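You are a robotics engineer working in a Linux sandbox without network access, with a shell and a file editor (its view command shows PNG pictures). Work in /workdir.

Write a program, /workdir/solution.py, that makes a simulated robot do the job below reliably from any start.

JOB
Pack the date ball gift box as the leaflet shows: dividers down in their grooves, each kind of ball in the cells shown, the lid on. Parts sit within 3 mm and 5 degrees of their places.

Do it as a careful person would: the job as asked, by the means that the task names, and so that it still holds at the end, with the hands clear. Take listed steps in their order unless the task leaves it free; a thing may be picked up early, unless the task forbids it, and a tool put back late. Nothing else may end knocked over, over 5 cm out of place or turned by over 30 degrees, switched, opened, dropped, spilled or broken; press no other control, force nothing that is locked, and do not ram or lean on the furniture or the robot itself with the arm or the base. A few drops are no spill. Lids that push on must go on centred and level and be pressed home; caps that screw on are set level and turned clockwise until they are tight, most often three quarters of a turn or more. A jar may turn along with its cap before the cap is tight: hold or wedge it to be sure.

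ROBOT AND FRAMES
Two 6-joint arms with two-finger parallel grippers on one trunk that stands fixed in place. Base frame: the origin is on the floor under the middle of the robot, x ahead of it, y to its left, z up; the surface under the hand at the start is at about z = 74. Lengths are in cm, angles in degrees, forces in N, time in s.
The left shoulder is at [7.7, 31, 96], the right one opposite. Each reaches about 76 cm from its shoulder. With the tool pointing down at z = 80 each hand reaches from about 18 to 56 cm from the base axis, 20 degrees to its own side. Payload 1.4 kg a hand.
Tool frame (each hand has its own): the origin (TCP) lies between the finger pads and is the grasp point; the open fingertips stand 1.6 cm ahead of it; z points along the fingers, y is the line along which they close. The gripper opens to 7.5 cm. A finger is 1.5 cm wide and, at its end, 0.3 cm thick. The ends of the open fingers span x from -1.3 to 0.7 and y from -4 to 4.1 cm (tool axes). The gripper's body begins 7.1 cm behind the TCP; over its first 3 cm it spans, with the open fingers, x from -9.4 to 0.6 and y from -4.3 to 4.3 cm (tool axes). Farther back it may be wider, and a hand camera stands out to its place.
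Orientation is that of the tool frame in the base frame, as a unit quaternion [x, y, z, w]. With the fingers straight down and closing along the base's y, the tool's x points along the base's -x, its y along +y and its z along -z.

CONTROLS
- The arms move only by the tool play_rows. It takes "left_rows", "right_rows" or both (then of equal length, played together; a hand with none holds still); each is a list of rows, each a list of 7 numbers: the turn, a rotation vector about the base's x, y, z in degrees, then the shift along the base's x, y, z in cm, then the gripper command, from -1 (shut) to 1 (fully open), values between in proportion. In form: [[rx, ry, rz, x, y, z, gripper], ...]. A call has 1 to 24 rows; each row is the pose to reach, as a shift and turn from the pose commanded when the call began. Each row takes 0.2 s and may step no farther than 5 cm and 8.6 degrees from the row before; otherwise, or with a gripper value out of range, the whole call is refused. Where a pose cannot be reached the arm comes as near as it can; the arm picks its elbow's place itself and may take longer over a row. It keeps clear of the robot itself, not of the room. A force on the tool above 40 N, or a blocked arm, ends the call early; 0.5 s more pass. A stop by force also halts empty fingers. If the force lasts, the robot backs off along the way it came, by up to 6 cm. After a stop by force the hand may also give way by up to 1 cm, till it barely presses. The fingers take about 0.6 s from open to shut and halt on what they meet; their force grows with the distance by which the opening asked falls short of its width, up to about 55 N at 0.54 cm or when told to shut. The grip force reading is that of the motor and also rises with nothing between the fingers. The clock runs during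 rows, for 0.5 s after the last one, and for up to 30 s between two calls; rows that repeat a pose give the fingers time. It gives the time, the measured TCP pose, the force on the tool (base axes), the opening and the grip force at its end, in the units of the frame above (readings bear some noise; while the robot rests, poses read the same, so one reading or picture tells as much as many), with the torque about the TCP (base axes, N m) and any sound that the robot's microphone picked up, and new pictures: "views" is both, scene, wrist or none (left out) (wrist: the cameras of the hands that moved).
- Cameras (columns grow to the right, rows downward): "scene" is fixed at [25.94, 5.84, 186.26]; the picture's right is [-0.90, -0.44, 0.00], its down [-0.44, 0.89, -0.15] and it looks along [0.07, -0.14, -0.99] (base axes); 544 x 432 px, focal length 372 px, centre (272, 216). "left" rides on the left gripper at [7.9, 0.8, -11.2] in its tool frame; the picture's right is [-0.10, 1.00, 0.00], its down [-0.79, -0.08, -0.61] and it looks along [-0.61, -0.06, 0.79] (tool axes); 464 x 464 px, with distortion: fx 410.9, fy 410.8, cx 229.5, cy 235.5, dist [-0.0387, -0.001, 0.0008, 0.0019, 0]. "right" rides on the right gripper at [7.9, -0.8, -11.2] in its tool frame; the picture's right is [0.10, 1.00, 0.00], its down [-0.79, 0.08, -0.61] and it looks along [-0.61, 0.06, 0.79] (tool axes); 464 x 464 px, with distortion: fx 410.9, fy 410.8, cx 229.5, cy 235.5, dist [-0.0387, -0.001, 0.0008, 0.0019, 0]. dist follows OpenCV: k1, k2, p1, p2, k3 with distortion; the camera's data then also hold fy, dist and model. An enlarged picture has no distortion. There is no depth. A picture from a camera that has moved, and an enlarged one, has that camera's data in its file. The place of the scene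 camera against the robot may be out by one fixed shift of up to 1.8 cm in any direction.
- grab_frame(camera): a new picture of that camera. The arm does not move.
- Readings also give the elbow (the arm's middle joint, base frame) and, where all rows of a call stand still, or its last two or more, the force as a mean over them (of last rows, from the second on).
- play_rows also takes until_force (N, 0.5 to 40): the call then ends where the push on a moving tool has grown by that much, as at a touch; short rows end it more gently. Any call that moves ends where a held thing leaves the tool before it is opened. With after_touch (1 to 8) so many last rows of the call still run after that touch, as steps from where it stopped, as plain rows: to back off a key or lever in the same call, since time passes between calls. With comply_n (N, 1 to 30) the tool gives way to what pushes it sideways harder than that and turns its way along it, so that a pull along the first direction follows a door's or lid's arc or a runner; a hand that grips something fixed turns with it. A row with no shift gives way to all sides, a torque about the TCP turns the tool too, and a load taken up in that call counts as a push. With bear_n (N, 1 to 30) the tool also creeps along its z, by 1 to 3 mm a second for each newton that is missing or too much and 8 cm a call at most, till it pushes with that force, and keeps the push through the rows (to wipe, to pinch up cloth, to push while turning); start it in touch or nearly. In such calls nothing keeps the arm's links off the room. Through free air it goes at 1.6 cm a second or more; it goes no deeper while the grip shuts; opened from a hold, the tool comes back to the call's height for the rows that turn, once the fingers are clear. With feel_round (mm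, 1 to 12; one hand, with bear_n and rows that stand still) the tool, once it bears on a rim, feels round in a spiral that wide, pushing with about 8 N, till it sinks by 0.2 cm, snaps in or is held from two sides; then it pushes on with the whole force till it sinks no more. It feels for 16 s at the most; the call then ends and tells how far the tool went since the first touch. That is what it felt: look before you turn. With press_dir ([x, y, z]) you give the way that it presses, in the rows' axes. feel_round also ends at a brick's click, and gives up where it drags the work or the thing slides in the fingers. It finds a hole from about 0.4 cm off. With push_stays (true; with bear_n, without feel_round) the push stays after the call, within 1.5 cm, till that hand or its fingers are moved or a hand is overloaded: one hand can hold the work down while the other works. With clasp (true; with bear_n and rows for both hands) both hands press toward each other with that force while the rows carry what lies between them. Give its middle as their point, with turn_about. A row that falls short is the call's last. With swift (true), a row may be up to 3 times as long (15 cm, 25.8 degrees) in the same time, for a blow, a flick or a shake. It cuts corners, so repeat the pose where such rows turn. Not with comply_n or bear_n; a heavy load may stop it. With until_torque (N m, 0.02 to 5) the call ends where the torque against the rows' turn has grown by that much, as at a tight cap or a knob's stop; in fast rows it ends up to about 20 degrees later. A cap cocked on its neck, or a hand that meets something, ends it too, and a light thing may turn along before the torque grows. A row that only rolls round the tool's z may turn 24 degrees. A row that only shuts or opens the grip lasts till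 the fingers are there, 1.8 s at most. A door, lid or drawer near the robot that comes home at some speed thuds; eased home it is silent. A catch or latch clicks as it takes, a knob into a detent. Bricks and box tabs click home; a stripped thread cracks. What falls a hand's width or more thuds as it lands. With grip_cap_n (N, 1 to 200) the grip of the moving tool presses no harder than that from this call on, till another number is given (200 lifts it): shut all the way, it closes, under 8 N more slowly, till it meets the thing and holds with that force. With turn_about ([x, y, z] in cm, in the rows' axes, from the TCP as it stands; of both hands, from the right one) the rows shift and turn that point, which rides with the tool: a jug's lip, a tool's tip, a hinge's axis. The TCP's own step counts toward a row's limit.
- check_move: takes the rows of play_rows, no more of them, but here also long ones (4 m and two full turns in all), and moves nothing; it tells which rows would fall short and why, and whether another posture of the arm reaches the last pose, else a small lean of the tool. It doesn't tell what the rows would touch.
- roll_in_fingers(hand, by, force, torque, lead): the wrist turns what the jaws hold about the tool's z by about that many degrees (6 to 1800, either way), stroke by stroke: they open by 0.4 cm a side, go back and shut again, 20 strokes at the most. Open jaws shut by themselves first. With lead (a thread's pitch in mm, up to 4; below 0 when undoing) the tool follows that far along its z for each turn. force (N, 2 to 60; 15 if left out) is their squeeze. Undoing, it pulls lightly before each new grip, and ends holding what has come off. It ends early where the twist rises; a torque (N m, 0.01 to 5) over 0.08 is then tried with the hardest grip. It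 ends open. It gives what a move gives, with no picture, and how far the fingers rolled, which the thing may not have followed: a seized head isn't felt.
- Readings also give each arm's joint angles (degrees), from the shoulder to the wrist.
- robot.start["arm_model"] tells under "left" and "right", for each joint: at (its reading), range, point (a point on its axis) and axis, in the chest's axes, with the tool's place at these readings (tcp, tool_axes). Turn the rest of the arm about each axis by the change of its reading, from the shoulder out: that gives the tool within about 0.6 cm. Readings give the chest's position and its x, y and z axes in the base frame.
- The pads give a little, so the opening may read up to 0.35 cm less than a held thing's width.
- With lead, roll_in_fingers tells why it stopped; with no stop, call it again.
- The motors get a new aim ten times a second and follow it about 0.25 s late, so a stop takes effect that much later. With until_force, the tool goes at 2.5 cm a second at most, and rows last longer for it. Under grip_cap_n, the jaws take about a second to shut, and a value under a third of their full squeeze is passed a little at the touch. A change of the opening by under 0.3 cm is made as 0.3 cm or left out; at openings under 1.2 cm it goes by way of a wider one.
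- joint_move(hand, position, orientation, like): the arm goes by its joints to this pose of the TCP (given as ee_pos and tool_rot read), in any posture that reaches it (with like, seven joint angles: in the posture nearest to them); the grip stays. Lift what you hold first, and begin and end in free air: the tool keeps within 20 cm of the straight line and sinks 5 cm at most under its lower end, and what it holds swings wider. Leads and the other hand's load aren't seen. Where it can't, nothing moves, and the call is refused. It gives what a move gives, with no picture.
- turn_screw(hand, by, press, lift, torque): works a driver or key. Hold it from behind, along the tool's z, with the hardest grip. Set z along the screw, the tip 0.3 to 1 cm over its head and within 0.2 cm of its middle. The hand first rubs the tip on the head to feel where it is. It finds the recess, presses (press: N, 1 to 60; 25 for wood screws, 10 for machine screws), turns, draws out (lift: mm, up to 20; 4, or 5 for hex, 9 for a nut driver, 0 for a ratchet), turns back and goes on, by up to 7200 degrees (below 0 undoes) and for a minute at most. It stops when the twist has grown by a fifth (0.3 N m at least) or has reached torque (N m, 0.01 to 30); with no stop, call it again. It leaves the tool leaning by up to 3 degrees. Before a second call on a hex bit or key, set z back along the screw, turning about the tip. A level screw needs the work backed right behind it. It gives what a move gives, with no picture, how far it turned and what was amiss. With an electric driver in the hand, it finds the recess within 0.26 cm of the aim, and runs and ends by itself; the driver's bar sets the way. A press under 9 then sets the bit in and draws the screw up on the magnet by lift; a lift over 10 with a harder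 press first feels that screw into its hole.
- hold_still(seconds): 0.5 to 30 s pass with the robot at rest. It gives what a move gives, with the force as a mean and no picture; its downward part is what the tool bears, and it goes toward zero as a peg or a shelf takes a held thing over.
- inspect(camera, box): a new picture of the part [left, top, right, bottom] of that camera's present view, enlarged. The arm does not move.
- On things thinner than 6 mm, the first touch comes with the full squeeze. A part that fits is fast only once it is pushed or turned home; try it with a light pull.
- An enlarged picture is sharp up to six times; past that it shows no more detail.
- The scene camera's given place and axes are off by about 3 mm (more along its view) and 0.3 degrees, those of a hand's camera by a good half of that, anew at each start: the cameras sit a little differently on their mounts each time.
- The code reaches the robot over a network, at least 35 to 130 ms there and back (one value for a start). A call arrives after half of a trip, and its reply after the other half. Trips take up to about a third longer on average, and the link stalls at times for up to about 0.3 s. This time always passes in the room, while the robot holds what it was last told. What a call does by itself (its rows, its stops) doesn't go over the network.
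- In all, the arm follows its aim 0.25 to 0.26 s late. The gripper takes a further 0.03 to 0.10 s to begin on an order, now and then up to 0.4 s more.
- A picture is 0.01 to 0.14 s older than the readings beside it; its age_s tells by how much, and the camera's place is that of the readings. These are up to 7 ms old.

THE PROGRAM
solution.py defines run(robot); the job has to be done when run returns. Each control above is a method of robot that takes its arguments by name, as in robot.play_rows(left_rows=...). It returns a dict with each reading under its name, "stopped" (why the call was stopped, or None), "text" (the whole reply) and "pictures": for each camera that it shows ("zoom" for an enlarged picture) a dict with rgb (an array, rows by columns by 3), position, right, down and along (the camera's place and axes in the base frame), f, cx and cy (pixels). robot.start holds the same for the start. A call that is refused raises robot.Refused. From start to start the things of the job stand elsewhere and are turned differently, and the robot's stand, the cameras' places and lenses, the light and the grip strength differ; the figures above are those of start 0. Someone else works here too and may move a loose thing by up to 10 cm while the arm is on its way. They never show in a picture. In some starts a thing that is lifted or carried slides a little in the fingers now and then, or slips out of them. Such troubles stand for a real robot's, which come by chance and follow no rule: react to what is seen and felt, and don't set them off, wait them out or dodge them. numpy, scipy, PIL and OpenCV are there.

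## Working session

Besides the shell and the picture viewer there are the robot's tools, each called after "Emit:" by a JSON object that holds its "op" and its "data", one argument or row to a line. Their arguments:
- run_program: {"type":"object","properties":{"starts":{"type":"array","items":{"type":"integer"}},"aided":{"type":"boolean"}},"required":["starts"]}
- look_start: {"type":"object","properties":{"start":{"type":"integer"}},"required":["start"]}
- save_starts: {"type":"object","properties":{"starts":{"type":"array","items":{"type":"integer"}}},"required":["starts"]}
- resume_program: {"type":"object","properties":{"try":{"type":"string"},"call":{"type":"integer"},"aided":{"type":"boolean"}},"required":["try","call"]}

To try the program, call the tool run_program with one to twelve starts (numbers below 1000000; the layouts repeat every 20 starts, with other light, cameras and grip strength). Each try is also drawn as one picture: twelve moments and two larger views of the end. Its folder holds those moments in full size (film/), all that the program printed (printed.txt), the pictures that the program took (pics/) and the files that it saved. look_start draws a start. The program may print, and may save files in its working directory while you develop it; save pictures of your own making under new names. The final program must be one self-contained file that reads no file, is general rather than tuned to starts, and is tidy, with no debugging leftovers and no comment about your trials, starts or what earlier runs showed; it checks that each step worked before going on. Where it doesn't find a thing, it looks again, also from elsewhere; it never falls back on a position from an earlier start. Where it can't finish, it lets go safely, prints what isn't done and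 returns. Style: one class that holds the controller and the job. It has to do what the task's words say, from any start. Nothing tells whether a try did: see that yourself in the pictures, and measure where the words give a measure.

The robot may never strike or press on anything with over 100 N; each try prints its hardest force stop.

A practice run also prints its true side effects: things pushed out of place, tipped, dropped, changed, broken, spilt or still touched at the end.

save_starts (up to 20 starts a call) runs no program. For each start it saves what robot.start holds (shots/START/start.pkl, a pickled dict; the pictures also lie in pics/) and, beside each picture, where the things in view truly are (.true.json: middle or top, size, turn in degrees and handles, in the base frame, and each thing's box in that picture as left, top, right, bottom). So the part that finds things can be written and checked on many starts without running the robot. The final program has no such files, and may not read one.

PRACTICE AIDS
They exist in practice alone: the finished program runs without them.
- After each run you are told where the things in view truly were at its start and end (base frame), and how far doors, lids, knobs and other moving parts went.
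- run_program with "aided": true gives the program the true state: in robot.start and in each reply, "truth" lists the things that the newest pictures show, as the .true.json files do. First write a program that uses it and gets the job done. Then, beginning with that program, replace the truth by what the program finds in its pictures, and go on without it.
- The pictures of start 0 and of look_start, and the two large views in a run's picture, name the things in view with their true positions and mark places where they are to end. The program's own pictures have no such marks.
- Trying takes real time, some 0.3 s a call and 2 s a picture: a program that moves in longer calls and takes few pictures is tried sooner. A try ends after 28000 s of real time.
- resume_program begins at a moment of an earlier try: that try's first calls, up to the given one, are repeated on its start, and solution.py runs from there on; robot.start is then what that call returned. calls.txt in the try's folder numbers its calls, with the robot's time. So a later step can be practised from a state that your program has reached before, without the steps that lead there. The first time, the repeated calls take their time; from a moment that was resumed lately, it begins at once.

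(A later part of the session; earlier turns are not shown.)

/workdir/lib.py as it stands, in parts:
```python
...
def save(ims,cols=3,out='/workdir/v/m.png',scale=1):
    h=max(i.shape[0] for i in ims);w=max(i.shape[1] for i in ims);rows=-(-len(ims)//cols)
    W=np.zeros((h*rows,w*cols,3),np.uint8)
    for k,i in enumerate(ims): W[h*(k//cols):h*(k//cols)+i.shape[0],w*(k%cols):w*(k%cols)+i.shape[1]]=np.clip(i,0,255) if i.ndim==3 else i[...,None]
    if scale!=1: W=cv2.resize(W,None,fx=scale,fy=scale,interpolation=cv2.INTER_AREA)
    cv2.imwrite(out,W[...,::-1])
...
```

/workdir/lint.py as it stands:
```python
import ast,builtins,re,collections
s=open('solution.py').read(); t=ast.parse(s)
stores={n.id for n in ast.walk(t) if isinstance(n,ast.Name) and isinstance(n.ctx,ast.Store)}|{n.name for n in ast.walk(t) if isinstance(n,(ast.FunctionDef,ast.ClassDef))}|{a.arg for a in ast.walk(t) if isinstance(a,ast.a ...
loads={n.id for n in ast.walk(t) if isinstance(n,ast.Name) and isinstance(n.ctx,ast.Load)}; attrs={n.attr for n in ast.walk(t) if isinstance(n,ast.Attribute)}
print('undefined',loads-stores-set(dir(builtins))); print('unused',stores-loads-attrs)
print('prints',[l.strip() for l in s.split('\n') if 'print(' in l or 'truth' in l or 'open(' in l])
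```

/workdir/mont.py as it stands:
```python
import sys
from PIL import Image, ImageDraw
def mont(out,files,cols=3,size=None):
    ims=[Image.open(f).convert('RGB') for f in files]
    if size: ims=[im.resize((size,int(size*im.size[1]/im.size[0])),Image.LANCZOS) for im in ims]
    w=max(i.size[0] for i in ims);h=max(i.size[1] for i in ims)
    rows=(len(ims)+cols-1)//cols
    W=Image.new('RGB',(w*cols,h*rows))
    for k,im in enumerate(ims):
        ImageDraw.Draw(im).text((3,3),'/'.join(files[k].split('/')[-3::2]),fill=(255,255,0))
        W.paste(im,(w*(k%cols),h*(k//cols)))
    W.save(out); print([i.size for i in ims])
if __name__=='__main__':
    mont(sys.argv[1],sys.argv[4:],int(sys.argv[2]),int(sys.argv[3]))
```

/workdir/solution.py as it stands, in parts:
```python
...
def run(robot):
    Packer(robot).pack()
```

Emit:
{"op": "run_program", "data": {
  "starts": [722,724,726,728,730,731,732,734,735,737,738,739]
}}

```text
start 722: the program ran to its end; ended at 1182 s after 768 calls; force stops 0; side effects: none; picture: runs/064_start722/film.png
truly, at the start (base frame, cm): wooden gift box middle [38.0, 0.7, 75.5], turned -94.0 degrees; long divider middle [43.4, -20.3, 76.3], turned -5.0 degrees; short divider middle [43.2, -23.4, 76.3], turned -5.0 degrees; short divider middle [42.9, -26.4, 76.3], turned -5.0 degrees; short divider middle [42.6, -29.5, 76.3], turned -5.0 degrees; short divider middle [42.4, -32.6, 76.3], turned -5.0 degrees; short divider middle [42.1, -35.7, 76.3], turned -5.0 degrees; coconut ball middle [50.5, 31.6, 76.0], turned 30.0 degrees; plain date ball middle [44.1, 44.8, 75.6], turned -95.0 degrees; sesame ball middle [35.6, 44.9, 75.6], turned 163.0 degrees; pistachio ball middle [36.9, 38.8, 76.0], turned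 -106.0 degrees; coconut ball middle [48.4, 37.2, 76.0], turned 90.0 degrees; plain date ball middle [28.7, 38.2, 76.0], turned 142.0 degrees; sesame ball middle [30.6, 30.4, 76.0], turned 110.0 degrees; pistachio ball middle [37.3, 30.7, 76.0], turned -67.0 degrees; coconut ball middle [43.3, 24.4, 76.0], turned -8.0 degrees
truly, at the end (base frame, cm): wooden gift box middle [37.3, 0.2, 75.5], turned -94.0 degrees; long divider middle [37.3, 0.2, 75.9], turned 86.0 degrees; short divider middle [36.7, -9.1, 75.9], turned -4.0 degrees; short divider middle [37.0, -4.4, 75.9], turned -4.0 degrees; short divider middle [37.3, 0.2, 75.9], turned -4.0 degrees; short divider middle [37.6, 4.8, 75.9], turned -4.0 degrees; short divider middle [37.8, 9.3, 75.9], turned -3.0 degrees; coconut ball middle [39.3, -6.9, 76.4], turned -22.0 degrees; plain date ball middle [40.0, 6.8, 76.4], turned -178.0 degrees; sesame ball middle [34.6, -6.5, 76.4], turned 71.0 degrees; pistachio ball middle [34.4, -11.1, 76.4], turned 122.0 degrees; coconut ball middle [35.1, 2.6, 76.4], turned 24.0 degrees; plain date ball middle [35.0, -1.9, 76.4], turned 60.0 degrees; sesame ball middle [35.7, 11.8, 76.4], turned 79.0 degrees; pistachio ball middle [35.6, 7.2, 76.4], turned -104.0 degrees; coconut ball middle [40.4, 11.5, 76.4], turned -12.0 degrees

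start 724: the program ran to its end; ended at 1148 s after 732 calls; force stops 0; side effects: none; picture: runs/064_start724/film.png
truly, at the start (base frame, cm): wooden gift box middle [41.4, -9.7, 75.5], turned -87.0 degrees; long divider middle [42.7, -30.7, 76.3], turned -4.0 degrees; short divider middle [42.5, -33.8, 76.3], turned -4.0 degrees; short divider middle [42.3, -36.9, 76.3], turned -4.0 degrees; short divider middle [42.1, -39.9, 76.3], turned -4.0 degrees; short divider middle [41.9, -43.0, 76.3], turned -4.0 degrees; short divider middle [41.7, -46.1, 76.3], turned -4.0 degrees; coconut ball middle [50.7, 28.2, 76.0], turned -124.0 degrees; plain date ball middle [57.2, 28.0, 76.0], turned -46.0 degrees; sesame ball middle [40.7, 20.6, 76.0], turned -128.0 degrees; pistachio ball middle [56.6, 34.5, 75.6], turned -108.0 degrees; coconut ball middle [48.4, 20.6, 76.0], turned -127.0 degrees; plain date ball middle [56.5, 19.2, 76.0], turned 1.0 degrees; sesame ball middle [40.9, 33.1, 75.7], turned -126.0 degrees; pistachio ball middle [33.3, 34.5, 75.6], turned 10.0 degrees; coconut ball middle [48.3, 14.4, 76.0], turned -8.0 degrees
truly, at the end (base frame, cm): wooden gift box middle [40.6, -9.8, 75.5], turned -87.0 degrees; long divider middle [40.6, -9.8, 75.9], turned 93.0 degrees; short divider middle [41.1, -19.0, 75.9], turned 3.0 degrees; short divider middle [40.9, -14.4, 75.9], turned 4.0 degrees; short divider middle [40.6, -9.9, 75.9], turned 3.0 degrees; short divider middle [40.3, -5.2, 75.9], turned 3.0 degrees; short divider middle [40.1, -0.7, 75.9], turned 3.0 degrees; coconut ball middle [38.2, -7.6, 76.4], turned -112.0 degrees; plain date ball middle [43.7, -21.3, 76.4], turned -56.0 degrees; sesame ball middle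 [42.8, -7.5, 76.4], turned -160.0 degrees; pistachio ball middle [39.0, -21.3, 76.4], turned 129.0 degrees; coconut ball middle [42.3, 1.7, 76.4], turned -154.0 degrees; plain date ball middle [38.5, -12.3, 76.4], turned -56.0 degrees; sesame ball middle [38.7, -16.9, 76.4], turned -97.0 degrees; pistachio ball middle [37.9, -3.0, 76.4], turned -93.0 degrees; coconut ball middle [43.3, -16.7, 76.4], turned -9.0 degrees

start 726: the program ran to its end; ended at 1327 s after 840 calls; force stops 0; side effects: none; picture: runs/064_start726/film.png
truly, at the start (base frame, cm): wooden gift box middle [40.5, 5.2, 75.5], turned -96.0 degrees; long divider middle [40.5, -17.0, 76.3], turned 1.0 degrees; short divider middle [40.6, -20.1, 76.3], turned 1.0 degrees; short divider middle [40.6, -23.2, 76.3], turned 1.0 degrees; short divider middle [40.7, -26.3, 76.3], turned 1.0 degrees; short divider middle [40.8, -29.4, 76.3], turned 1.0 degrees; short divider middle [40.8, -32.5, 76.3], turned 1.0 degrees; coconut ball middle [43.2, 41.3, 76.0], turned 96.0 degrees; plain date ball middle [52.0, 48.8, 75.6], turned -106.0 degrees; sesame ball middle [34.3, 42.1, 76.0], turned -69.0 degrees; pistachio ball middle [30.3, 49.4, 75.6], turned -94.0 degrees; coconut ball middle [43.4, 35.6, 76.0], turned -127.0 degrees; plain date ball middle [51.1, 36.0, 76.0], turned 83.0 degrees; sesame ball middle [30.6, 35.4, 76.0], turned 110.0 degrees; pistachio ball middle [37.6, 33.7, 76.0], turned 79.0 degrees; coconut ball middle [43.3, 29.4, 76.0], turned -8.0 degrees
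truly, at the end (base frame, cm): wooden gift box middle [39.1, 4.5, 75.5], turned -94.0 degrees; long divider middle [39.0, 4.5, 75.9], turned 86.0 degrees; short divider middle [38.4, -4.7, 75.9], turned -4.0 degrees; short divider middle [38.7, -0.1, 75.9], turned -4.0 degrees; short divider middle [39.0, 4.5, 75.9], turned -4.0 degrees; short divider middle [39.4, 9.1, 75.9], turned -4.0 degrees; short divider middle [39.7, 13.7, 75.9], turned -4.0 degrees; coconut ball middle [36.8, 7.0, 76.4], turned 41.0 degrees; plain date ball middle [40.6, -7.2, 76.4], turned 109.0 degrees; sesame ball middle [36.4, -2.2, 76.4], turned -140.0 degrees; pistachio ball middle [37.2, 11.6, 76.4], turned -178.0 degrees; coconut ball middle [42.0, 15.9, 76.4], turned -155.0 degrees; plain date ball middle [42.0, 11.2, 76.4], turned 64.0 degrees; sesame ball middle [37.7, 16.1, 76.4], turned 75.0 degrees; pistachio ball middle [41.3, 2.0, 76.4], turned 33.0 degrees; coconut ball middle [40.7, -2.4, 76.4], turned -68.0 degrees

start 728: the program ran to its end; ended at 1248 s after 795 calls; force stops 0; side effects: none; picture: runs/064_start728/film.png
truly, at the start (base frame, cm): wooden gift box middle [32.2, -3.3, 75.5], turned -98.0 degrees; long divider middle [39.7, -27.1, 76.3], turned -5.0 degrees; short divider middle [39.5, -30.2, 76.3], turned -5.0 degrees; short divider middle [39.2, -33.3, 76.3], turned -5.0 degrees; short divider middle [39.0, -36.4, 76.3], turned -5.0 degrees; short divider middle [38.7, -39.5, 76.3], turned -5.0 degrees; short divider middle [38.5, -42.6, 76.3], turned -5.0 degrees; coconut ball middle [45.7, 38.9, 75.6], turned 21.0 degrees; plain date ball middle [43.6, 31.7, 76.0], turned 48.0 degrees; sesame ball middle [25.6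, 31.6, 76.0], turned -72.0 degrees; pistachio ball middle [28.3, 38.1, 75.6], turned 88.0 degrees; coconut ball middle [37.9, 39.9, 75.6], turned -135.0 degrees; plain date ball middle [43.9, 25.2, 76.0], turned 88.0 degrees; sesame ball middle [25.6, 25.4, 76.0], turned 110.0 degrees; pistachio ball middle [31.7, 31.7, 76.0], turned -150.0 degrees; coconut ball middle [37.5, 29.3, 76.0], turned 175.0 degrees
truly, at the end (base frame, cm): wooden gift box middle [31.5, -3.8, 75.5], turned -97.0 degrees; long divider middle [31.5, -3.8, 75.9], turned 83.0 degrees; short divider middle [30.3, -12.9, 75.9], turned -7.0 degrees; short divider middle [31.0, -8.3, 75.9], turned -7.0 degrees; short divider middle [31.5, -3.8, 75.9], turned -7.0 degrees; short divider middle [32.0, 0.8, 75.9], turned -7.0 degrees; short divider middle [32.6, 5.4, 75.9], turned -7.0 degrees; coconut ball middle [29.5, -1.1, 76.4], turned 41.0 degrees; plain date ball middle [28.9, -5.7, 76.4], turned -14.0 degrees; sesame ball middle [28.3, -10.2, 76.4], turned -63.0 degrees; pistachio ball middle [27.8, -15.0, 76.4], turned -61.0 degrees; coconut ball middle [32.9, -10.9, 76.4], turned 119.0 degrees; plain date ball middle [32.3, -15.5, 76.4], turned 33.0 degrees; sesame ball middle [30.6, 8.0, 76.4], turned 78.0 degrees; pistachio ball middle [30.1, 3.4, 76.4], turned 157.0 degrees; coconut ball middle [35.1, 7.4, 76.4], turned 137.0 degrees

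start 730: the program ran to its end; ended at 1182 s after 752 calls; force stops 0; side effects: none; picture: runs/064_start730/film.png
truly, at the start (base frame, cm): wooden gift box middle [32.2, -11.1, 75.5], turned -85.0 degrees; long divider middle [35.0, -30.7, 76.3], turned 4.0 degrees; short divider middle [35.2, -33.8, 76.3], turned 4.0 degrees; short divider middle [35.4, -36.9, 76.3], turned 4.0 degrees; short divider middle [35.6, -40.0, 76.3], turned 4.0 degrees; short divider middle [35.7, -43.1, 76.3], turned 4.0 degrees; short divider middle [35.9, -46.2, 76.3], turned 4.0 degrees; coconut ball middle [38.2, 26.3, 76.0], turned 96.0 degrees; plain date ball middle [23.6, 25.5, 76.0], turned 2.0 degrees; sesame ball middle [28.8, 27.1, 76.0], turned 101.0 degrees; pistachio ball middle [30.1, 33.1, 75.7], turned -120.0 degrees; coconut ball middle [43.8, 34.8, 75.6], turned -95.0 degrees; plain date ball middle [43.9, 20.2, 76.0], turned 87.0 degrees; sesame ball middle [25.6, 20.4, 76.0], turned 110.0 degrees; pistachio ball middle [32.3, 20.7, 76.0], turned -67.0 degrees; coconut ball middle [38.5, 20.9, 76.0], turned 1.0 degrees
truly, at the end (base frame, cm): wooden gift box middle [31.4, -11.5, 75.5], turned -85.0 degrees; long divider middle [31.4, -11.6, 75.9], turned 95.0 degrees; short divider middle [32.3, -20.7, 75.9], turned 5.0 degrees; short divider middle [31.8, -16.1, 75.9], turned 6.0 degrees; short divider middle [31.4, -11.6, 75.9], turned 5.0 degrees; short divider middle [31.0, -7.0, 75.9], turned 6.0 degrees; short divider middle [30.6, -2.4, 75.9], turned 5.0 degrees; coconut ball middle [34.3, -18.2, 76.4], turned 46.0 degrees; plain date ball middle [29.2, -14.0, 76.4], turned -32.0 degrees; sesame ball middle [28.1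, -0.2, 76.4], turned 68.0 degrees; pistachio ball middle [30.2, -23.2, 76.4], turned 90.0 degrees; coconut ball middle [28.8, -9.4, 76.4], turned 152.0 degrees; plain date ball middle [33.1, -4.4, 76.4], turned 50.0 degrees; sesame ball middle [33.5, -9.0, 76.4], turned 140.0 degrees; pistachio ball middle [28.5, -4.9, 76.4], turned -103.0 degrees; coconut ball middle [32.5, 0.3, 76.4], turned -32.0 degrees

start 731: the program ran to its end; ended at 1090 s after 692 calls; force stops 0; side effects: none; picture: runs/064_start731/film.png
truly, at the start (base frame, cm): wooden gift box middle [34.4, -5.8, 75.5], turned -92.0 degrees; long divider middle [40.5, -27.3, 76.3], turned -9.0 degrees; short divider middle [40.0, -30.3, 76.3], turned -9.0 degrees; short divider middle [39.5, -33.4, 76.3], turned -9.0 degrees; short divider middle [39.0, -36.5, 76.3], turned -9.0 degrees; short divider middle [38.5, -39.5, 76.3], turned -9.0 degrees; short divider middle [38.0, -42.6, 76.3], turned -9.0 degrees; coconut ball middle [53.6, 36.8, 75.6], turned -179.0 degrees; plain date ball middle [36.6, 25.1, 76.0], turned -99.0 degrees; sesame ball middle [25.5, 39.0, 75.6], turned -80.0 degrees; pistachio ball middle [32.1, 32.3, 76.0], turned 40.0 degrees; coconut ball middle [37.9, 30.8, 76.0], turned -89.0 degrees; plain date ball middle [43.9, 25.2, 76.0], turned 87.0 degrees; sesame ball middle [25.1, 30.8, 76.0], turned 134.0 degrees; pistachio ball middle [31.1, 25.3, 76.0], turned 81.0 degrees; coconut ball middle [40.0, 39.7, 75.6], turned -29.0 degrees
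truly, at the end (base frame, cm): wooden gift box middle [33.6, -6.3, 75.5], turned -91.0 degrees; long divider middle [33.6, -6.3, 75.9], turned 88.0 degrees; short divider middle [33.3, -15.4, 75.9], turned -1.0 degrees; short divider middle [33.4, -10.9, 75.9], turned -1.0 degrees; short divider middle [33.5, -6.3, 75.9], turned -2.0 degrees; short divider middle [33.7, -1.7, 75.9], turned -1.0 degrees; short divider middle [33.7, 2.9, 75.9], turned -1.0 degrees; coconut ball middle [35.7, -13.2, 76.4], turned 114.0 degrees; plain date ball middle [36.0, 0.5, 76.4], turned -137.0 degrees; sesame ball middle [36.0, -4.0, 76.4], turned 154.0 degrees; pistachio ball middle [31.5, 0.6, 76.4], turned -36.0 degrees; coconut ball middle [36.1, 5.2, 76.4], turned -135.0 degrees; plain date ball middle [35.6, -17.7, 76.4], turned 34.0 degrees; sesame ball middle [31.5, 5.3, 76.4], turned 80.0 degrees; pistachio ball middle [30.9, -17.6, 76.4], turned 84.0 degrees; coconut ball middle [31.5, -3.9, 76.4], turned -149.0 degrees

start 732: the program ran to its end; ended at 1262 s after 776 calls; force stops 0; side effects: none; picture: runs/064_start732/film.png
truly, at the start (base frame, cm): wooden gift box middle [33.1, -8.6, 75.5], turned -91.0 degrees; long divider middle [38.0, -32.3, 76.3], turned -3.0 degrees; short divider middle [37.9, -35.4, 76.3], turned -3.0 degrees; short divider middle [37.7, -38.5, 76.3], turned -3.0 degrees; short divider middle [37.5, -41.6, 76.3], turned -3.0 degrees; short divider middle [37.3, -44.7, 76.3], turned -3.0 degrees; short divider middle [37.1, -47.8, 76.3], turned -3.0 degrees; coconut ball middle [38.2, 26.3, 76.0], turned 96.0 degrees; plain date ball middle [31.5, 15.4, 76.0], turned 130.0 degrees; sesame ball middle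 [25.3, 29.2, 76.0], turned 115.0 degrees; pistachio ball middle [44.1, 25.6, 76.0], turned -165.0 degrees; coconut ball middle [37.2, 19.9, 76.0], turned -77.0 degrees; plain date ball middle [43.9, 20.2, 76.0], turned 88.0 degrees; sesame ball middle [25.6, 20.4, 76.0], turned 110.0 degrees; pistachio ball middle [41.7, 34.8, 75.6], turned 31.0 degrees; coconut ball middle [38.3, 14.4, 76.0], turned -8.0 degrees
truly, at the end (base frame, cm): wooden gift box middle [32.4, -9.3, 75.5], turned -91.0 degrees; long divider middle [32.3, -9.3, 75.9], turned 89.0 degrees; short divider middle [32.3, -18.5, 75.9], turned -1.0 degrees; short divider middle [32.3, -13.9, 75.9], turned -1.0 degrees; short divider middle [32.3, -9.4, 75.9], turned 0.0 degrees; short divider middle [32.4, -4.8, 75.9], turned 0.0 degrees; short divider middle [32.4, -0.2, 75.9], turned -1.0 degrees; coconut ball middle [30.0, -7.2, 76.4], turned 45.0 degrees; plain date ball middle [34.7, -2.5, 76.4], turned 110.0 degrees; sesame ball middle [30.0, -16.2, 76.4], turned -21.0 degrees; pistachio ball middle [34.7, -11.8, 76.4], turned 146.0 degrees; coconut ball middle [34.5, -16.2, 76.4], turned -118.0 degrees; plain date ball middle [30.1, -11.6, 76.4], turned 42.0 degrees; sesame ball middle [30.1, 2.3, 76.4], turned 102.0 degrees; pistachio ball middle [30.0, -20.8, 76.4], turned -88.0 degrees; coconut ball middle [34.9, 2.1, 76.4], turned -25.0 degrees

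start 734: the program ran to its end; ended at 1360 s after 817 calls; force stops 0; side effects: none; picture: runs/064_start734/film.png
truly, at the start (base frame, cm): wooden gift box middle [37.6, 0.5, 75.5], turned -88.0 degrees; long divider middle [41.2, -20.2, 76.3], turned -3.0 degrees; short divider middle [41.1, -23.3, 76.3], turned -3.0 degrees; short divider middle [40.9, -26.4, 76.3], turned -3.0 degrees; short divider middle [40.8, -29.5, 76.3], turned -3.0 degrees; short divider middle [40.6, -32.6, 76.3], turned -3.0 degrees; short divider middle [40.5, -35.7, 76.3], turned -3.0 degrees; coconut ball middle [43.2, 36.3, 76.0], turned 96.0 degrees; plain date ball middle [35.6, 44.2, 75.6], turned -76.0 degrees; sesame ball middle [48.5, 44.6, 75.6], turned 3.0 degrees; pistachio ball middle [42.3, 44.2, 75.6], turned 139.0 degrees; coconut ball middle [43.4, 30.6, 76.0], turned -127.0 degrees; plain date ball middle [50.4, 38.0, 76.0], turned 77.0 degrees; sesame ball middle [30.6, 30.4, 76.0], turned 110.0 degrees; pistachio ball middle [28.0, 44.5, 75.6], turned -175.0 degrees; coconut ball middle [51.6, 29.8, 76.0], turned -160.0 degrees
truly, at the end (base frame, cm): wooden gift box middle [36.8, -0.2, 75.5], turned -88.0 degrees; long divider middle [36.8, -0.2, 75.9], turned 92.0 degrees; short divider middle [37.1, -9.4, 75.9], turned 3.0 degrees; short divider middle [36.9, -4.7, 75.9], turned 2.0 degrees; short divider middle [36.7, -0.2, 75.9], turned 2.0 degrees; short divider middle [36.6, 4.4, 75.9], turned 2.0 degrees; short divider middle [36.5, 9.0, 75.9], turned 2.0 degrees; coconut ball middle [39.3, -6.9, 76.4], turned 38.0 degrees; plain date ball middle [39.5, -11.6, 76.4], turned 178.0 degrees; sesame ball middle [34.7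, -7.2, 76.4], turned -114.0 degrees; pistachio ball middle [34.9, -11.7, 76.4], turned 19.0 degrees; coconut ball middle [38.5, 11.5, 76.4], turned -154.0 degrees; plain date ball middle [34.5, -2.5, 76.4], turned 66.0 degrees; sesame ball middle [34.0, 11.3, 76.4], turned 76.0 degrees; pistachio ball middle [34.2, 6.6, 76.4], turned 98.0 degrees; coconut ball middle [34.4, 2.1, 76.4], turned 159.0 degrees

start 735: the program ran to its end; ended at 1513 s after 942 calls; force stops 0; side effects: none; picture: runs/064_start735/film.png
truly, at the start (base frame, cm): wooden gift box middle [34.6, -10.8, 75.5], turned -90.0 degrees; long divider middle [34.5, -32.7, 76.3], turned -10.0 degrees; short divider middle [34.0, -35.7, 76.3], turned -10.0 degrees; short divider middle [33.5, -38.8, 76.3], turned -10.0 degrees; short divider middle [32.9, -41.9, 76.3], turned -10.0 degrees; short divider middle [32.4, -44.9, 76.3], turned -10.0 degrees; short divider middle [31.9, -48.0, 76.3], turned -10.0 degrees; coconut ball middle [31.8, 27.7, 76.0], turned -58.0 degrees; plain date ball middle [38.7, 28.5, 76.0], turned 163.0 degrees; sesame ball middle [23.5, 26.5, 76.0], turned -130.0 degrees; pistachio ball middle [31.0, 34.7, 75.6], turned 148.0 degrees; coconut ball middle [38.2, 22.3, 76.0], turned -5.0 degrees; plain date ball middle [43.9, 20.2, 76.0], turned 88.0 degrees; sesame ball middle [25.6, 20.4, 76.0], turned 110.0 degrees; pistachio ball middle [32.3, 20.7, 76.0], turned -67.0 degrees; coconut ball middle [38.3, 14.4, 76.0], turned -8.0 degrees
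truly, at the end (base frame, cm): wooden gift box middle [33.9, -11.3, 75.5], turned -90.0 degrees; long divider middle [33.9, -11.3, 75.9], turned 90.0 degrees; short divider middle [33.9, -20.4, 75.9], turned 1.0 degrees; short divider middle [33.9, -15.8, 75.9], turned 0.0 degrees; short divider middle [33.9, -11.2, 75.9], turned 0.0 degrees; short divider middle [33.8, -6.7, 75.9], turned 1.0 degrees; short divider middle [33.8, -2.1, 75.9], turned 0.0 degrees; coconut ball middle [31.7, -9.0, 76.4], turned -66.0 degrees; plain date ball middle [31.5, -13.6, 76.4], turned 179.0 degrees; sesame ball middle [31.6, -18.2, 76.4], turned -107.0 degrees; pistachio ball middle [31.6, -22.8, 76.4], turned 24.0 degrees; coconut ball middle [36.2, -18.2, 76.4], turned -53.0 degrees; plain date ball middle [36.2, -22.6, 76.4], turned 43.0 degrees; sesame ball middle [31.5, 0.2, 76.4], turned 119.0 degrees; pistachio ball middle [31.6, -4.4, 76.4], turned -99.0 degrees; coconut ball middle [36.1, 0.3, 76.4], turned -24.0 degrees

start 737: the program ran to its end; ended at 1273 s after 818 calls; force stops 0; side effects: none; picture: runs/064_start737/film.png
truly, at the start (base frame, cm): wooden gift box middle [39.2, -11.5, 75.5], turned -97.0 degrees; long divider middle [40.0, -32.5, 76.3], turned 6.0 degrees; short divider middle [40.3, -35.6, 76.3], turned 6.0 degrees; short divider middle [40.6, -38.6, 76.3], turned 6.0 degrees; short divider middle [40.9, -41.7, 76.3], turned 6.0 degrees; short divider middle [41.2, -44.8, 76.3], turned 6.0 degrees; short divider middle [41.5, -47.9, 76.3], turned 6.0 degrees; coconut ball middle [48.3, 34.8, 75.6], turned 66.0 degrees; plain date ball middle [48.6, 26.7, 76.0], turned 48.0 degrees; sesame ball middle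 [30.6, 26.6, 76.0], turned -72.0 degrees; pistachio ball middle [42.1, 28.1, 76.0], turned 92.0 degrees; coconut ball middle [44.5, 20.3, 76.0], turned 164.0 degrees; sesame ball middle [50.2, 14.4, 76.0], turned 92.0 degrees; pistachio ball middle [36.9, 26.0, 76.0], turned -76.0 degrees; coconut ball middle [31.2, 33.7, 75.6], turned -161.0 degrees; plain date ball middle [38.7, 14.5, 76.0], turned -66.0 degrees
truly, at the end (base frame, cm): wooden gift box middle [38.4, -11.9, 75.5], turned -97.0 degrees; long divider middle [38.4, -12.0, 75.9], turned 83.0 degrees; short divider middle [37.2, -21.0, 75.9], turned -7.0 degrees; short divider middle [37.9, -16.5, 75.9], turned -7.0 degrees; short divider middle [38.4, -11.9, 75.9], turned -7.0 degrees; short divider middle [39.0, -7.4, 75.9], turned -7.0 degrees; short divider middle [39.5, -2.8, 75.9], turned -7.0 degrees; coconut ball middle [36.3, -9.2, 76.4], turned -39.0 degrees; plain date ball middle [39.1, -23.6, 76.4], turned -23.0 degrees; sesame ball middle [37.4, -0.2, 76.4], turned -81.0 degrees; pistachio ball middle [36.9, -4.7, 76.4], turned 103.0 degrees; coconut ball middle [42.1, -0.9, 76.4], turned 137.0 degrees; plain date ball middle [35.7, -13.7, 76.4], turned -88.0 degrees; sesame ball middle [35.3, -18.5, 76.4], turned 52.0 degrees; pistachio ball middle [40.3, -14.5, 76.4], turned -121.0 degrees; coconut ball middle [39.7, -19.0, 76.4], turned 57.0 degrees

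start 738: the program ran to its end; ended at 1291 s after 830 calls; force stops 0; side effects: none; picture: runs/064_start738/film.png
truly, at the start (base frame, cm): wooden gift box middle [36.7, -14.6, 75.5], turned -90.0 degrees; long divider middle [34.3, -37.5, 76.3], turned -7.0 degrees; short divider middle [33.9, -40.5, 76.3], turned -7.0 degrees; short divider middle [33.5, -43.6, 76.3], turned -7.0 degrees; short divider middle [33.2, -46.7, 76.3], turned -7.0 degrees; short divider middle [32.8, -49.8, 76.3], turned -7.0 degrees; short divider middle [32.4, -52.9, 76.3], turned -7.0 degrees; coconut ball middle [38.7, 15.3, 76.0], turned -113.0 degrees; plain date ball middle [45.6, 18.2, 76.0], turned 107.0 degrees; sesame ball middle [37.7, 23.8, 76.0], turned -52.0 degrees; pistachio ball middle [23.9, 23.1, 76.0], turned -8.0 degrees; coconut ball middle [27.6, 29.9, 75.6], turned 125.0 degrees; plain date ball middle [45.6, 29.6, 75.6], turned -54.0 degrees; sesame ball middle [25.6, 15.4, 76.0], turned 110.0 degrees; pistachio ball middle [32.3, 15.7, 76.0], turned -67.0 degrees; coconut ball middle [38.3, 9.4, 76.0], turned -8.0 degrees
truly, at the end (base frame, cm): wooden gift box middle [35.6, -14.9, 75.5], turned -90.0 degrees; long divider middle [35.6, -14.9, 75.9], turned 90.0 degrees; short divider middle [35.5, -24.1, 75.9], turned 0.0 degrees; short divider middle [35.6, -19.5, 75.9], turned 1.0 degrees; short divider middle [35.6, -14.9, 75.9], turned 0.0 degrees; short divider middle [35.5, -10.2, 75.9], turned 0.0 degrees; short divider middle [35.6, -5.7, 75.9], turned 0.0 degrees; coconut ball middle [37.8, -21.7, 76.4], turned -157.0 degrees; plain date ball middle [33.5, -17.1, 76.4], turned 51.0 degrees; sesame ball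 middle [33.2, -21.8, 76.4], turned -24.0 degrees; pistachio ball middle [33.3, -26.3, 76.4], turned -86.0 degrees; coconut ball middle [33.3, -12.5, 76.4], turned 11.0 degrees; plain date ball middle [38.1, -26.4, 76.4], turned -127.0 degrees; sesame ball middle [33.3, -3.4, 76.4], turned 129.0 degrees; pistachio ball middle [33.3, -7.9, 76.4], turned -75.0 degrees; coconut ball middle [37.9, -3.3, 76.4], turned -20.0 degrees

start 739: the program ran to its end; ended at 1912 s after 1111 calls; force stops 0; side effects: none; picture: runs/064_start739/film.png
truly, at the start (base frame, cm): wooden gift box middle [31.5, 6.9, 75.5], turned -83.0 degrees; long divider middle [35.4, -16.5, 76.3], turned 0.0 degrees; short divider middle [35.4, -19.6, 76.3], turned 0.0 degrees; short divider middle [35.3, -22.7, 76.3], turned 0.0 degrees; short divider middle [35.3, -25.8, 76.3], turned 0.0 degrees; short divider middle [35.3, -28.9, 76.3], turned 0.0 degrees; short divider middle [35.3, -32.0, 76.3], turned 0.0 degrees; coconut ball middle [38.2, 41.3, 76.0], turned 96.0 degrees; plain date ball middle [47.0, 37.4, 76.0], turned 170.0 degrees; sesame ball middle [25.6, 41.6, 76.0], turned -72.0 degrees; pistachio ball middle [32.1, 49.9, 75.6], turned 68.0 degrees; coconut ball middle [43.3, 44.8, 76.0], turned -95.0 degrees; plain date ball middle [37.9, 49.8, 75.6], turned 98.0 degrees; sesame ball middle [25.6, 35.4, 76.0], turned 110.0 degrees; pistachio ball middle [32.3, 35.7, 76.0], turned -67.0 degrees; coconut ball middle [38.9, 32.4, 76.0], turned 106.0 degrees
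truly, at the end (base frame, cm): wooden gift box middle [31.1, 6.5, 75.5], turned -82.0 degrees; long divider middle [31.1, 6.5, 75.9], turned 98.0 degrees; short divider middle [32.3, -2.7, 75.9], turned 8.0 degrees; short divider middle [31.7, 1.9, 75.9], turned 8.0 degrees; short divider middle [31.1, 6.4, 75.9], turned 8.0 degrees; short divider middle [30.5, 11.1, 75.9], turned 8.0 degrees; short divider middle [29.9, 15.6, 75.9], turned 8.0 degrees; coconut ball middle [34.4, -0.1, 76.4], turned 31.0 degrees; plain date ball middle [29.2, 4.0, 76.4], turned 107.0 degrees; sesame ball middle [29.9, -0.7, 76.4], turned 163.0 degrees; pistachio ball middle [30.5, -5.4, 76.4], turned -47.0 degrees; coconut ball middle [28.6, 8.5, 76.4], turned -120.0 degrees; plain date ball middle [35.1, -4.7, 76.4], turned -17.0 degrees; sesame ball middle [27.2, 17.7, 76.4], turned 161.0 degrees; pistachio ball middle [27.8, 13.1, 76.4], turned -88.0 degrees; coconut ball middle [31.9, 18.3, 76.4], turned 72.0 degrees
```

```bash
cd /workdir; cmp solution.py final_064.py && echo same; cat > an71.py <<'E'
s=open('an56.py').read()
R={
722:"37.3 0.2 -94|37.3 0.2 86;36.7 -9.1 0;37.0 -4.4 0;37.3 0.2 0;37.6 4.8 0;37.8 9.3 0|0 39.3 -6.9;1 40.0 6.8;2 34.6 -6.5;3 34.4 -11.1;0 35.1 2.6;1 35.0 -1.9;2 35.7 11.8;3 35.6 7.2;0 40.4 11.5",
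724:"40.6 -9.8 -87|40.6 -9.8 93;41.1 -19.0 0;40.9 -14.4 0;40.6 -9.9 0;40.3 -5.2 0;40.1 -0.7 0|0 38.2 -7.6;1 43.7 -21.3;2 42.8 -7.5;3 39.0 -21.3;0 42.3 1.7;1 38.5 -12.3;2 38.7 -16.9;3 37.9 -3.0;0 43.3 -16.7",
726:"39.1 4.5 -94|39.0 4.5 86;38.4 -4.7 0;38.7 -0.1 0;39.0 4.5 0;39.4 9.1 0;39.7 13.7 0|0 36.8 7.0;1 40.6 -7.2;2 36.4 -2.2;3 37.2 11.6;0 42.0 15.9;1 42.0 11.2;2 37.7 16.1;3 41.3 2.0;0 40.7 -2.4",
728:"31.5 -3.8 -97|31.5 -3.8 83;30.3 -12.9 0;31.0 -8.3 0;31.5 -3.8 0;32.0 0.8 0;32.6 5.4 0|0 29.5 -1.1;1 28.9 -5.7;2 28.3 -10.2;3 27.8 -15.0;0 32.9 -10.9;1 32.3 -15.5;2 30.6 8.0;3 30.1 3.4;0 35.1 7.4",
730:"31.4 -11.5 -85|31.4 -11.6 95;32.3 -20.7 0;31.8 -16.1 0;31.4 -11.6 0;31.0 -7.0 0;30.6 -2.4 0|0 34.3 -18.2;1 29.2 -14.0;2 28.1 -0.2;3 30.2 -23.2;0 28.8 -9.4;1 33.1 -4.4;2 33.5 -9.0;3 28.5 -4.9;0 32.5 0.3",
731:"33.6 -6.3 -91|33.6 -6.3 88;33.3 -15.4 0;33.4 -10.9 0;33.5 -6.3 0;33.7 -1.7 0;33.7 2.9 0|0 35.7 -13.2;1 36.0 0.5;2 36.0 -4.0;3 31.5 0.6;0 36.1 5.2;1 35.6 -17.7;2 31.5 5.3;3 30.9 -17.6;0 31.5 -3.9",
732:"32.4 -9.3 -91|32.3 -9.3 89;32.3 -18.5 0;32.3 -13.9 0;32.3 -9.4 0;32.4 -4.8 0;32.4 -0.2 0|0 30.0 -7.2;1 34.7 -2.5;2 30.0 -16.2;3 34.7 -11.8;0 34.5 -16.2;1 30.1 -11.6;2 30.1 2.3;3 30.0 -20.8;0 34.9 2.1",
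734:"36.8 -0.2 -88|36.8 -0.2 92;37.1 -9.4 0;36.9 -4.7 0;36.7 -0.2 0;36.6 4.4 0;36.5 9.0 0|0 39.3 -6.9;1 39.5 -11.6;2 34.7 -7.2;3 34.9 -11.7;0 38.5 11.5;1 34.5 -2.5;2 34.0 11.3;3 34.2 6.6;0 34.4 2.1",
735:"33.9 -11.3 -90|33.9 -11.3 90;33.9 -20.4 0;33.9 -15.8 0;33.9 -11.2 0;33.8 -6.7 0;33.8 -2.1 0|0 31.7 -9.0;1 31.5 -13.6;2 31.6 -18.2;3 31.6 -22.8;0 36.2 -18.2;1 36.2 -22.6;2 31.5 0.2;3 31.6 -4.4;0 36.1 0.3",
737:"38.4 -11.9 -97|38.4 -12.0 83;37.2 -21.0 0;37.9 -16.5 0;38.4 -11.9 0;39.0 -7.4 0;39.5 -2.8 0|0 36.3 -9.2;1 39.1 -23.6;2 37.4 -0.2;3 36.9 -4.7;0 42.1 -0.9;1 35.7 -13.7;2 35.3 -18.5;3 40.3 -14.5;0 39.7 -19.0",
738:"35.6 -14.9 -90|35.6 -14.9 90;35.5 -24.1 0;35.6 -19.5 0;35.6 -14.9 0;35.5 -10.2 0;35.6 -5.7 0|0 37.8 -21.7;1 33.5 -17.1;2 33.2 -21.8;3 33.3 -26.3;0 33.3 -12.5;1 38.1 -26.4;2 33.3 -3.4;3 33.3 -7.9;0 37.9 -3.3",
739:"31.1 6.5 -82|31.1 6.5 98;32.3 -2.7 0;31.7 1.9 0;31.1 6.4 0;30.5 11.1 0;29.9 15.6 0|0 34.4 -0.1;1 29.2 4.0;2 29.9 -0.7;3 30.5 -5.4;0 28.6 8.5;1 35.1 -4.7;2 27.2 17.7;3 27.8 13.1;0 31.9 18.3",
}
exec(s[s.index('KEY='):], {'np':__import__('numpy'),'R':R})
E
python3 an71.py; for d in runs/064_start*; do echo "$d: $(cat $d/printed.txt)"; done
python3 - <<'E'
import glob,re,subprocess
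side,top=[],[]
for d in sorted(glob.glob('/workdir/runs/064_start*')):
    f=sorted([p for p in glob.glob(d+'/pics/*.png')],key=lambda p:int(p.split('/')[-1].split('_')[0]))
    z=max(i for i,p in enumerate(f) if 'zoom' in p); holder=f[z-1].split('_')[-1]
    side.append([p for p in f[-2:] if not p.endswith(holder)][0])
subprocess.run(['python3','mont.py','v/m2.png','4','440']+side,cwd='/workdir')
E
```

```text
same
722 div max 0.12 kinds ok True 4:0.14 1:0.12 10:0.08 11:0.13 8:0.03 9:0.17 6:0.02 7:0.19 0:0.12
724 div max 0.10 kinds ok True 8:0.07 5:0.19 2:0.10 11:0.15 0:0.10 9:0.08 10:0.05 7:0.07 4:0.11
726 div max 0.10 kinds ok True 8:0.12 5:0.11 10:0.15 7:0.07 0:0.19 1:0.17 6:0.13 3:0.13 4:0.21
728 div max 0.09 kinds ok True 8:0.11 9:0.08 10:0.15 11:0.09 4:0.03 5:0.08 6:0.08 7:0.07 0:0.08
730 div max 0.10 kinds ok True 4:0.04 9:0.15 6:0.12 11:0.03 8:0.14 1:0.08 2:0.06 7:0.01 0:0.25
731 div max 0.13 kinds ok True 4:0.05 1:0.06 2:0.11 7:0.11 0:0.05 5:0.14 6:0.04 11:0.14 8:0.20
732 div max 0.14 kinds ok True 8:0.18 1:0.04 10:0.03 3:0.16 4:0.11 9:0.08 6:0.13 11:0.04 0:0.19
734 div max 0.11 kinds ok True 4:0.11 5:0.05 10:0.04 11:0.08 0:0.23 9:0.08 6:0.12 7:0.06 8:0.06
735 div max 0.12 kinds ok True 8:0.15 9:0.09 10:0.03 11:0.05 4:0.06 5:0.15 6:0.03 7:0.08 0:0.04
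737 div max 0.10 kinds ok True 8:0.19 5:0.15 6:0.15 7:0.12 0:0.10 9:0.26 10:0.04 3:0.10 4:0.14
738 div max 0.15 kinds ok True 4:0.11 9:0.25 10:0.06 11:0.10 8:0.08 5:0.25 6:0.02 7:0.08 0:0.09
739 div max 0.10 kinds ok True 4:0.13 9:0.14 10:0.19 11:0.25 8:0.09 5:0.24 6:0.18 7:0.15 0:0.13
108 0.11097572996589847 0 3 0.26069077291800224
runs/064_start722: 
runs/064_start724: 
runs/064_start726: 
runs/064_start728: 
runs/064_start730: 
runs/064_start731: 
runs/064_start732: 
runs/064_start734: 
runs/064_start735: 
runs/064_start737: 
runs/064_start738: 
runs/064_start739: 
[(440, 440), (440, 440), (440, 440), (440, 440), (440, 440), (440, 440), (440, 440), (440, 440), (440, 440), (440, 440), (440, 440), (440, 440)]
```

View /workdir/v/m2.png

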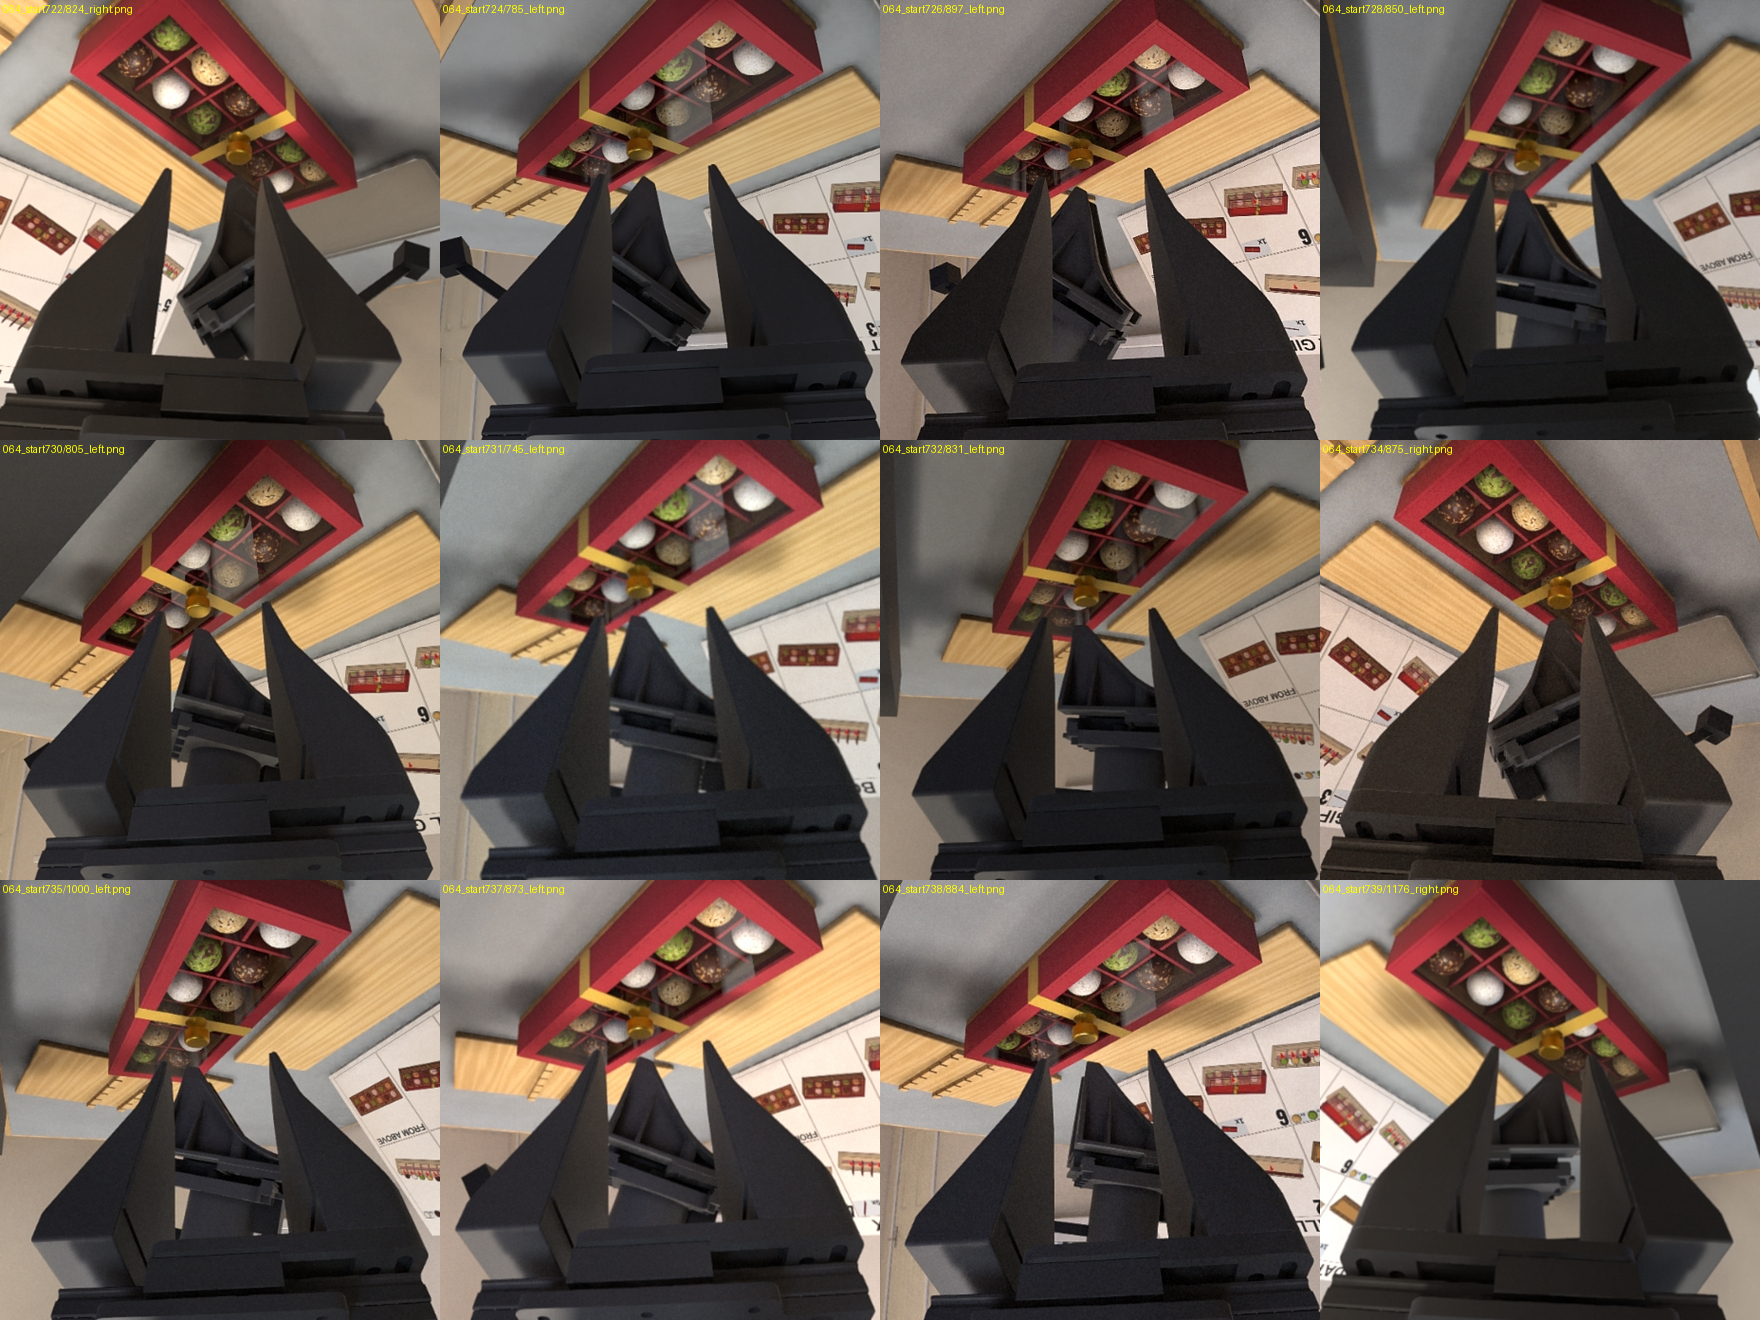

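```bash
cd /workdir; cat > an72.py <<'E'
import glob,numpy as np
from PIL import Image,ImageDraw
tiles=[]
for d in sorted(glob.glob('/workdir/runs/064_start*')):
    f=sorted(glob.glob(d+'/pics/*.png'),key=lambda p:int(p.split('/')[-1].split('_')[0]))
    n=[int(p.split('/')[-1].split('_')[0]) for p in f]
    k=max(i for i in range(1,len(f)-3) if f[i].endswith('_right.png') and f[i-1].endswith('_right.png') and n[i]==n[i-1]+1)
    im=Image.open(f[k]).convert('RGB').crop((0,0,464,220)).resize((600,284),Image.LANCZOS)
    ImageDraw.Draw(im).text((4,270),d[-3:]+' '+f[k].split('/')[-1],fill=(255,255,0)); tiles.append(np.array(im))
Image.fromarray(np.vstack([np.hstack(tiles[k:k+3]) for k in range(0,12,3)])).save('v/m.png')
E
python3 an72.py; cmp solution.py final_064.py && echo "solution = tested build"; cmp solution.py runs/064_start722/solution.py && echo "same as run"; python3 lint.py; grep -nE "open\(|pickle|truth|^import|^from|^class " solution.py; awk 'length>120' solution.py | wc -l
```

```text
solution = tested build
same as run
undefined set()
unused {'_', '__init__'}
prints ['print(f"A move of the {arm.name} arm was cut short: {reply[\'stopped\']}")', 'print(f"Stopped: {trouble}. Not done: {\', \'.join(name for name, _ in steps)}.")']
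7:from collections import Counter
8:from contextlib import suppress
9:from functools import partial
10:from itertools import product
11:from types import SimpleNamespace as Bag
13:import cv2
14:import numpy as np
15:from scipy.spatial.transform import Rotation as Rot
806:class Packer:
0
Traceback (most recent call last):
  File "/workdir/an72.py", line 7, in <module>
    k=max(i for i in range(1,len(f)-3) if f[i].endswith('_right.png') and f[i-1].endswith('_right.png') and n[i]==n[i-1]+1)
ValueError: max() iterable argument is empty
```

View /workdir/v/m.png

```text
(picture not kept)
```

```bash
cd /workdir; cat > an72.py <<'E'
import glob,numpy as np
from PIL import Image,ImageDraw
tiles=[]
for d in sorted(glob.glob('/workdir/runs/064_start*')):
    f=sorted([p for p in glob.glob(d+'/pics/*.png') if not p.split('/')[-1].startswith('000')],key=lambda p:int(p.split('/')[-1].split('_')[0]))
    calls=[l.split()[-1] for l in open(d+'/calls.txt') if l[0].isdigit()]
    shots=[i for i,c in enumerate(calls) if c in ('grab_frame','inspect')]
    off=len(f)-len(shots)
    ks=[j for j in range(1,len(shots)-2) if shots[j]==shots[j-1]+1 and f[j+off].endswith('_right.png') and f[j+off-1].endswith('_right.png')]
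    print(d[-3:],len(f),len(shots),ks)
    p=f[ks[-1]+off]
    im=Image.open(p).convert('RGB').crop((0,0,464,220)).resize((600,284),Image.LANCZOS)
    ImageDraw.Draw(im).text((4,270),d[-3:]+' '+p.split('/')[-1],fill=(255,255,0)); tiles.append(np.array(im))
Image.fromarray(np.vstack([np.hstack(tiles[k:k+3]) for k in range(0,12,3)])).save('v/review064.png')
E
python3 an72.py
```

```text
722 314 314 [294]
724 310 310 [288]
726 320 320 [300]
728 321 321 [302]
730 311 311 [292]
731 280 280 [259]
732 313 313 [282]
734 327 327 [307]
735 355 355 [326]
737 325 325 [298]
738 321 321 [295]
739 429 429 [406]
```

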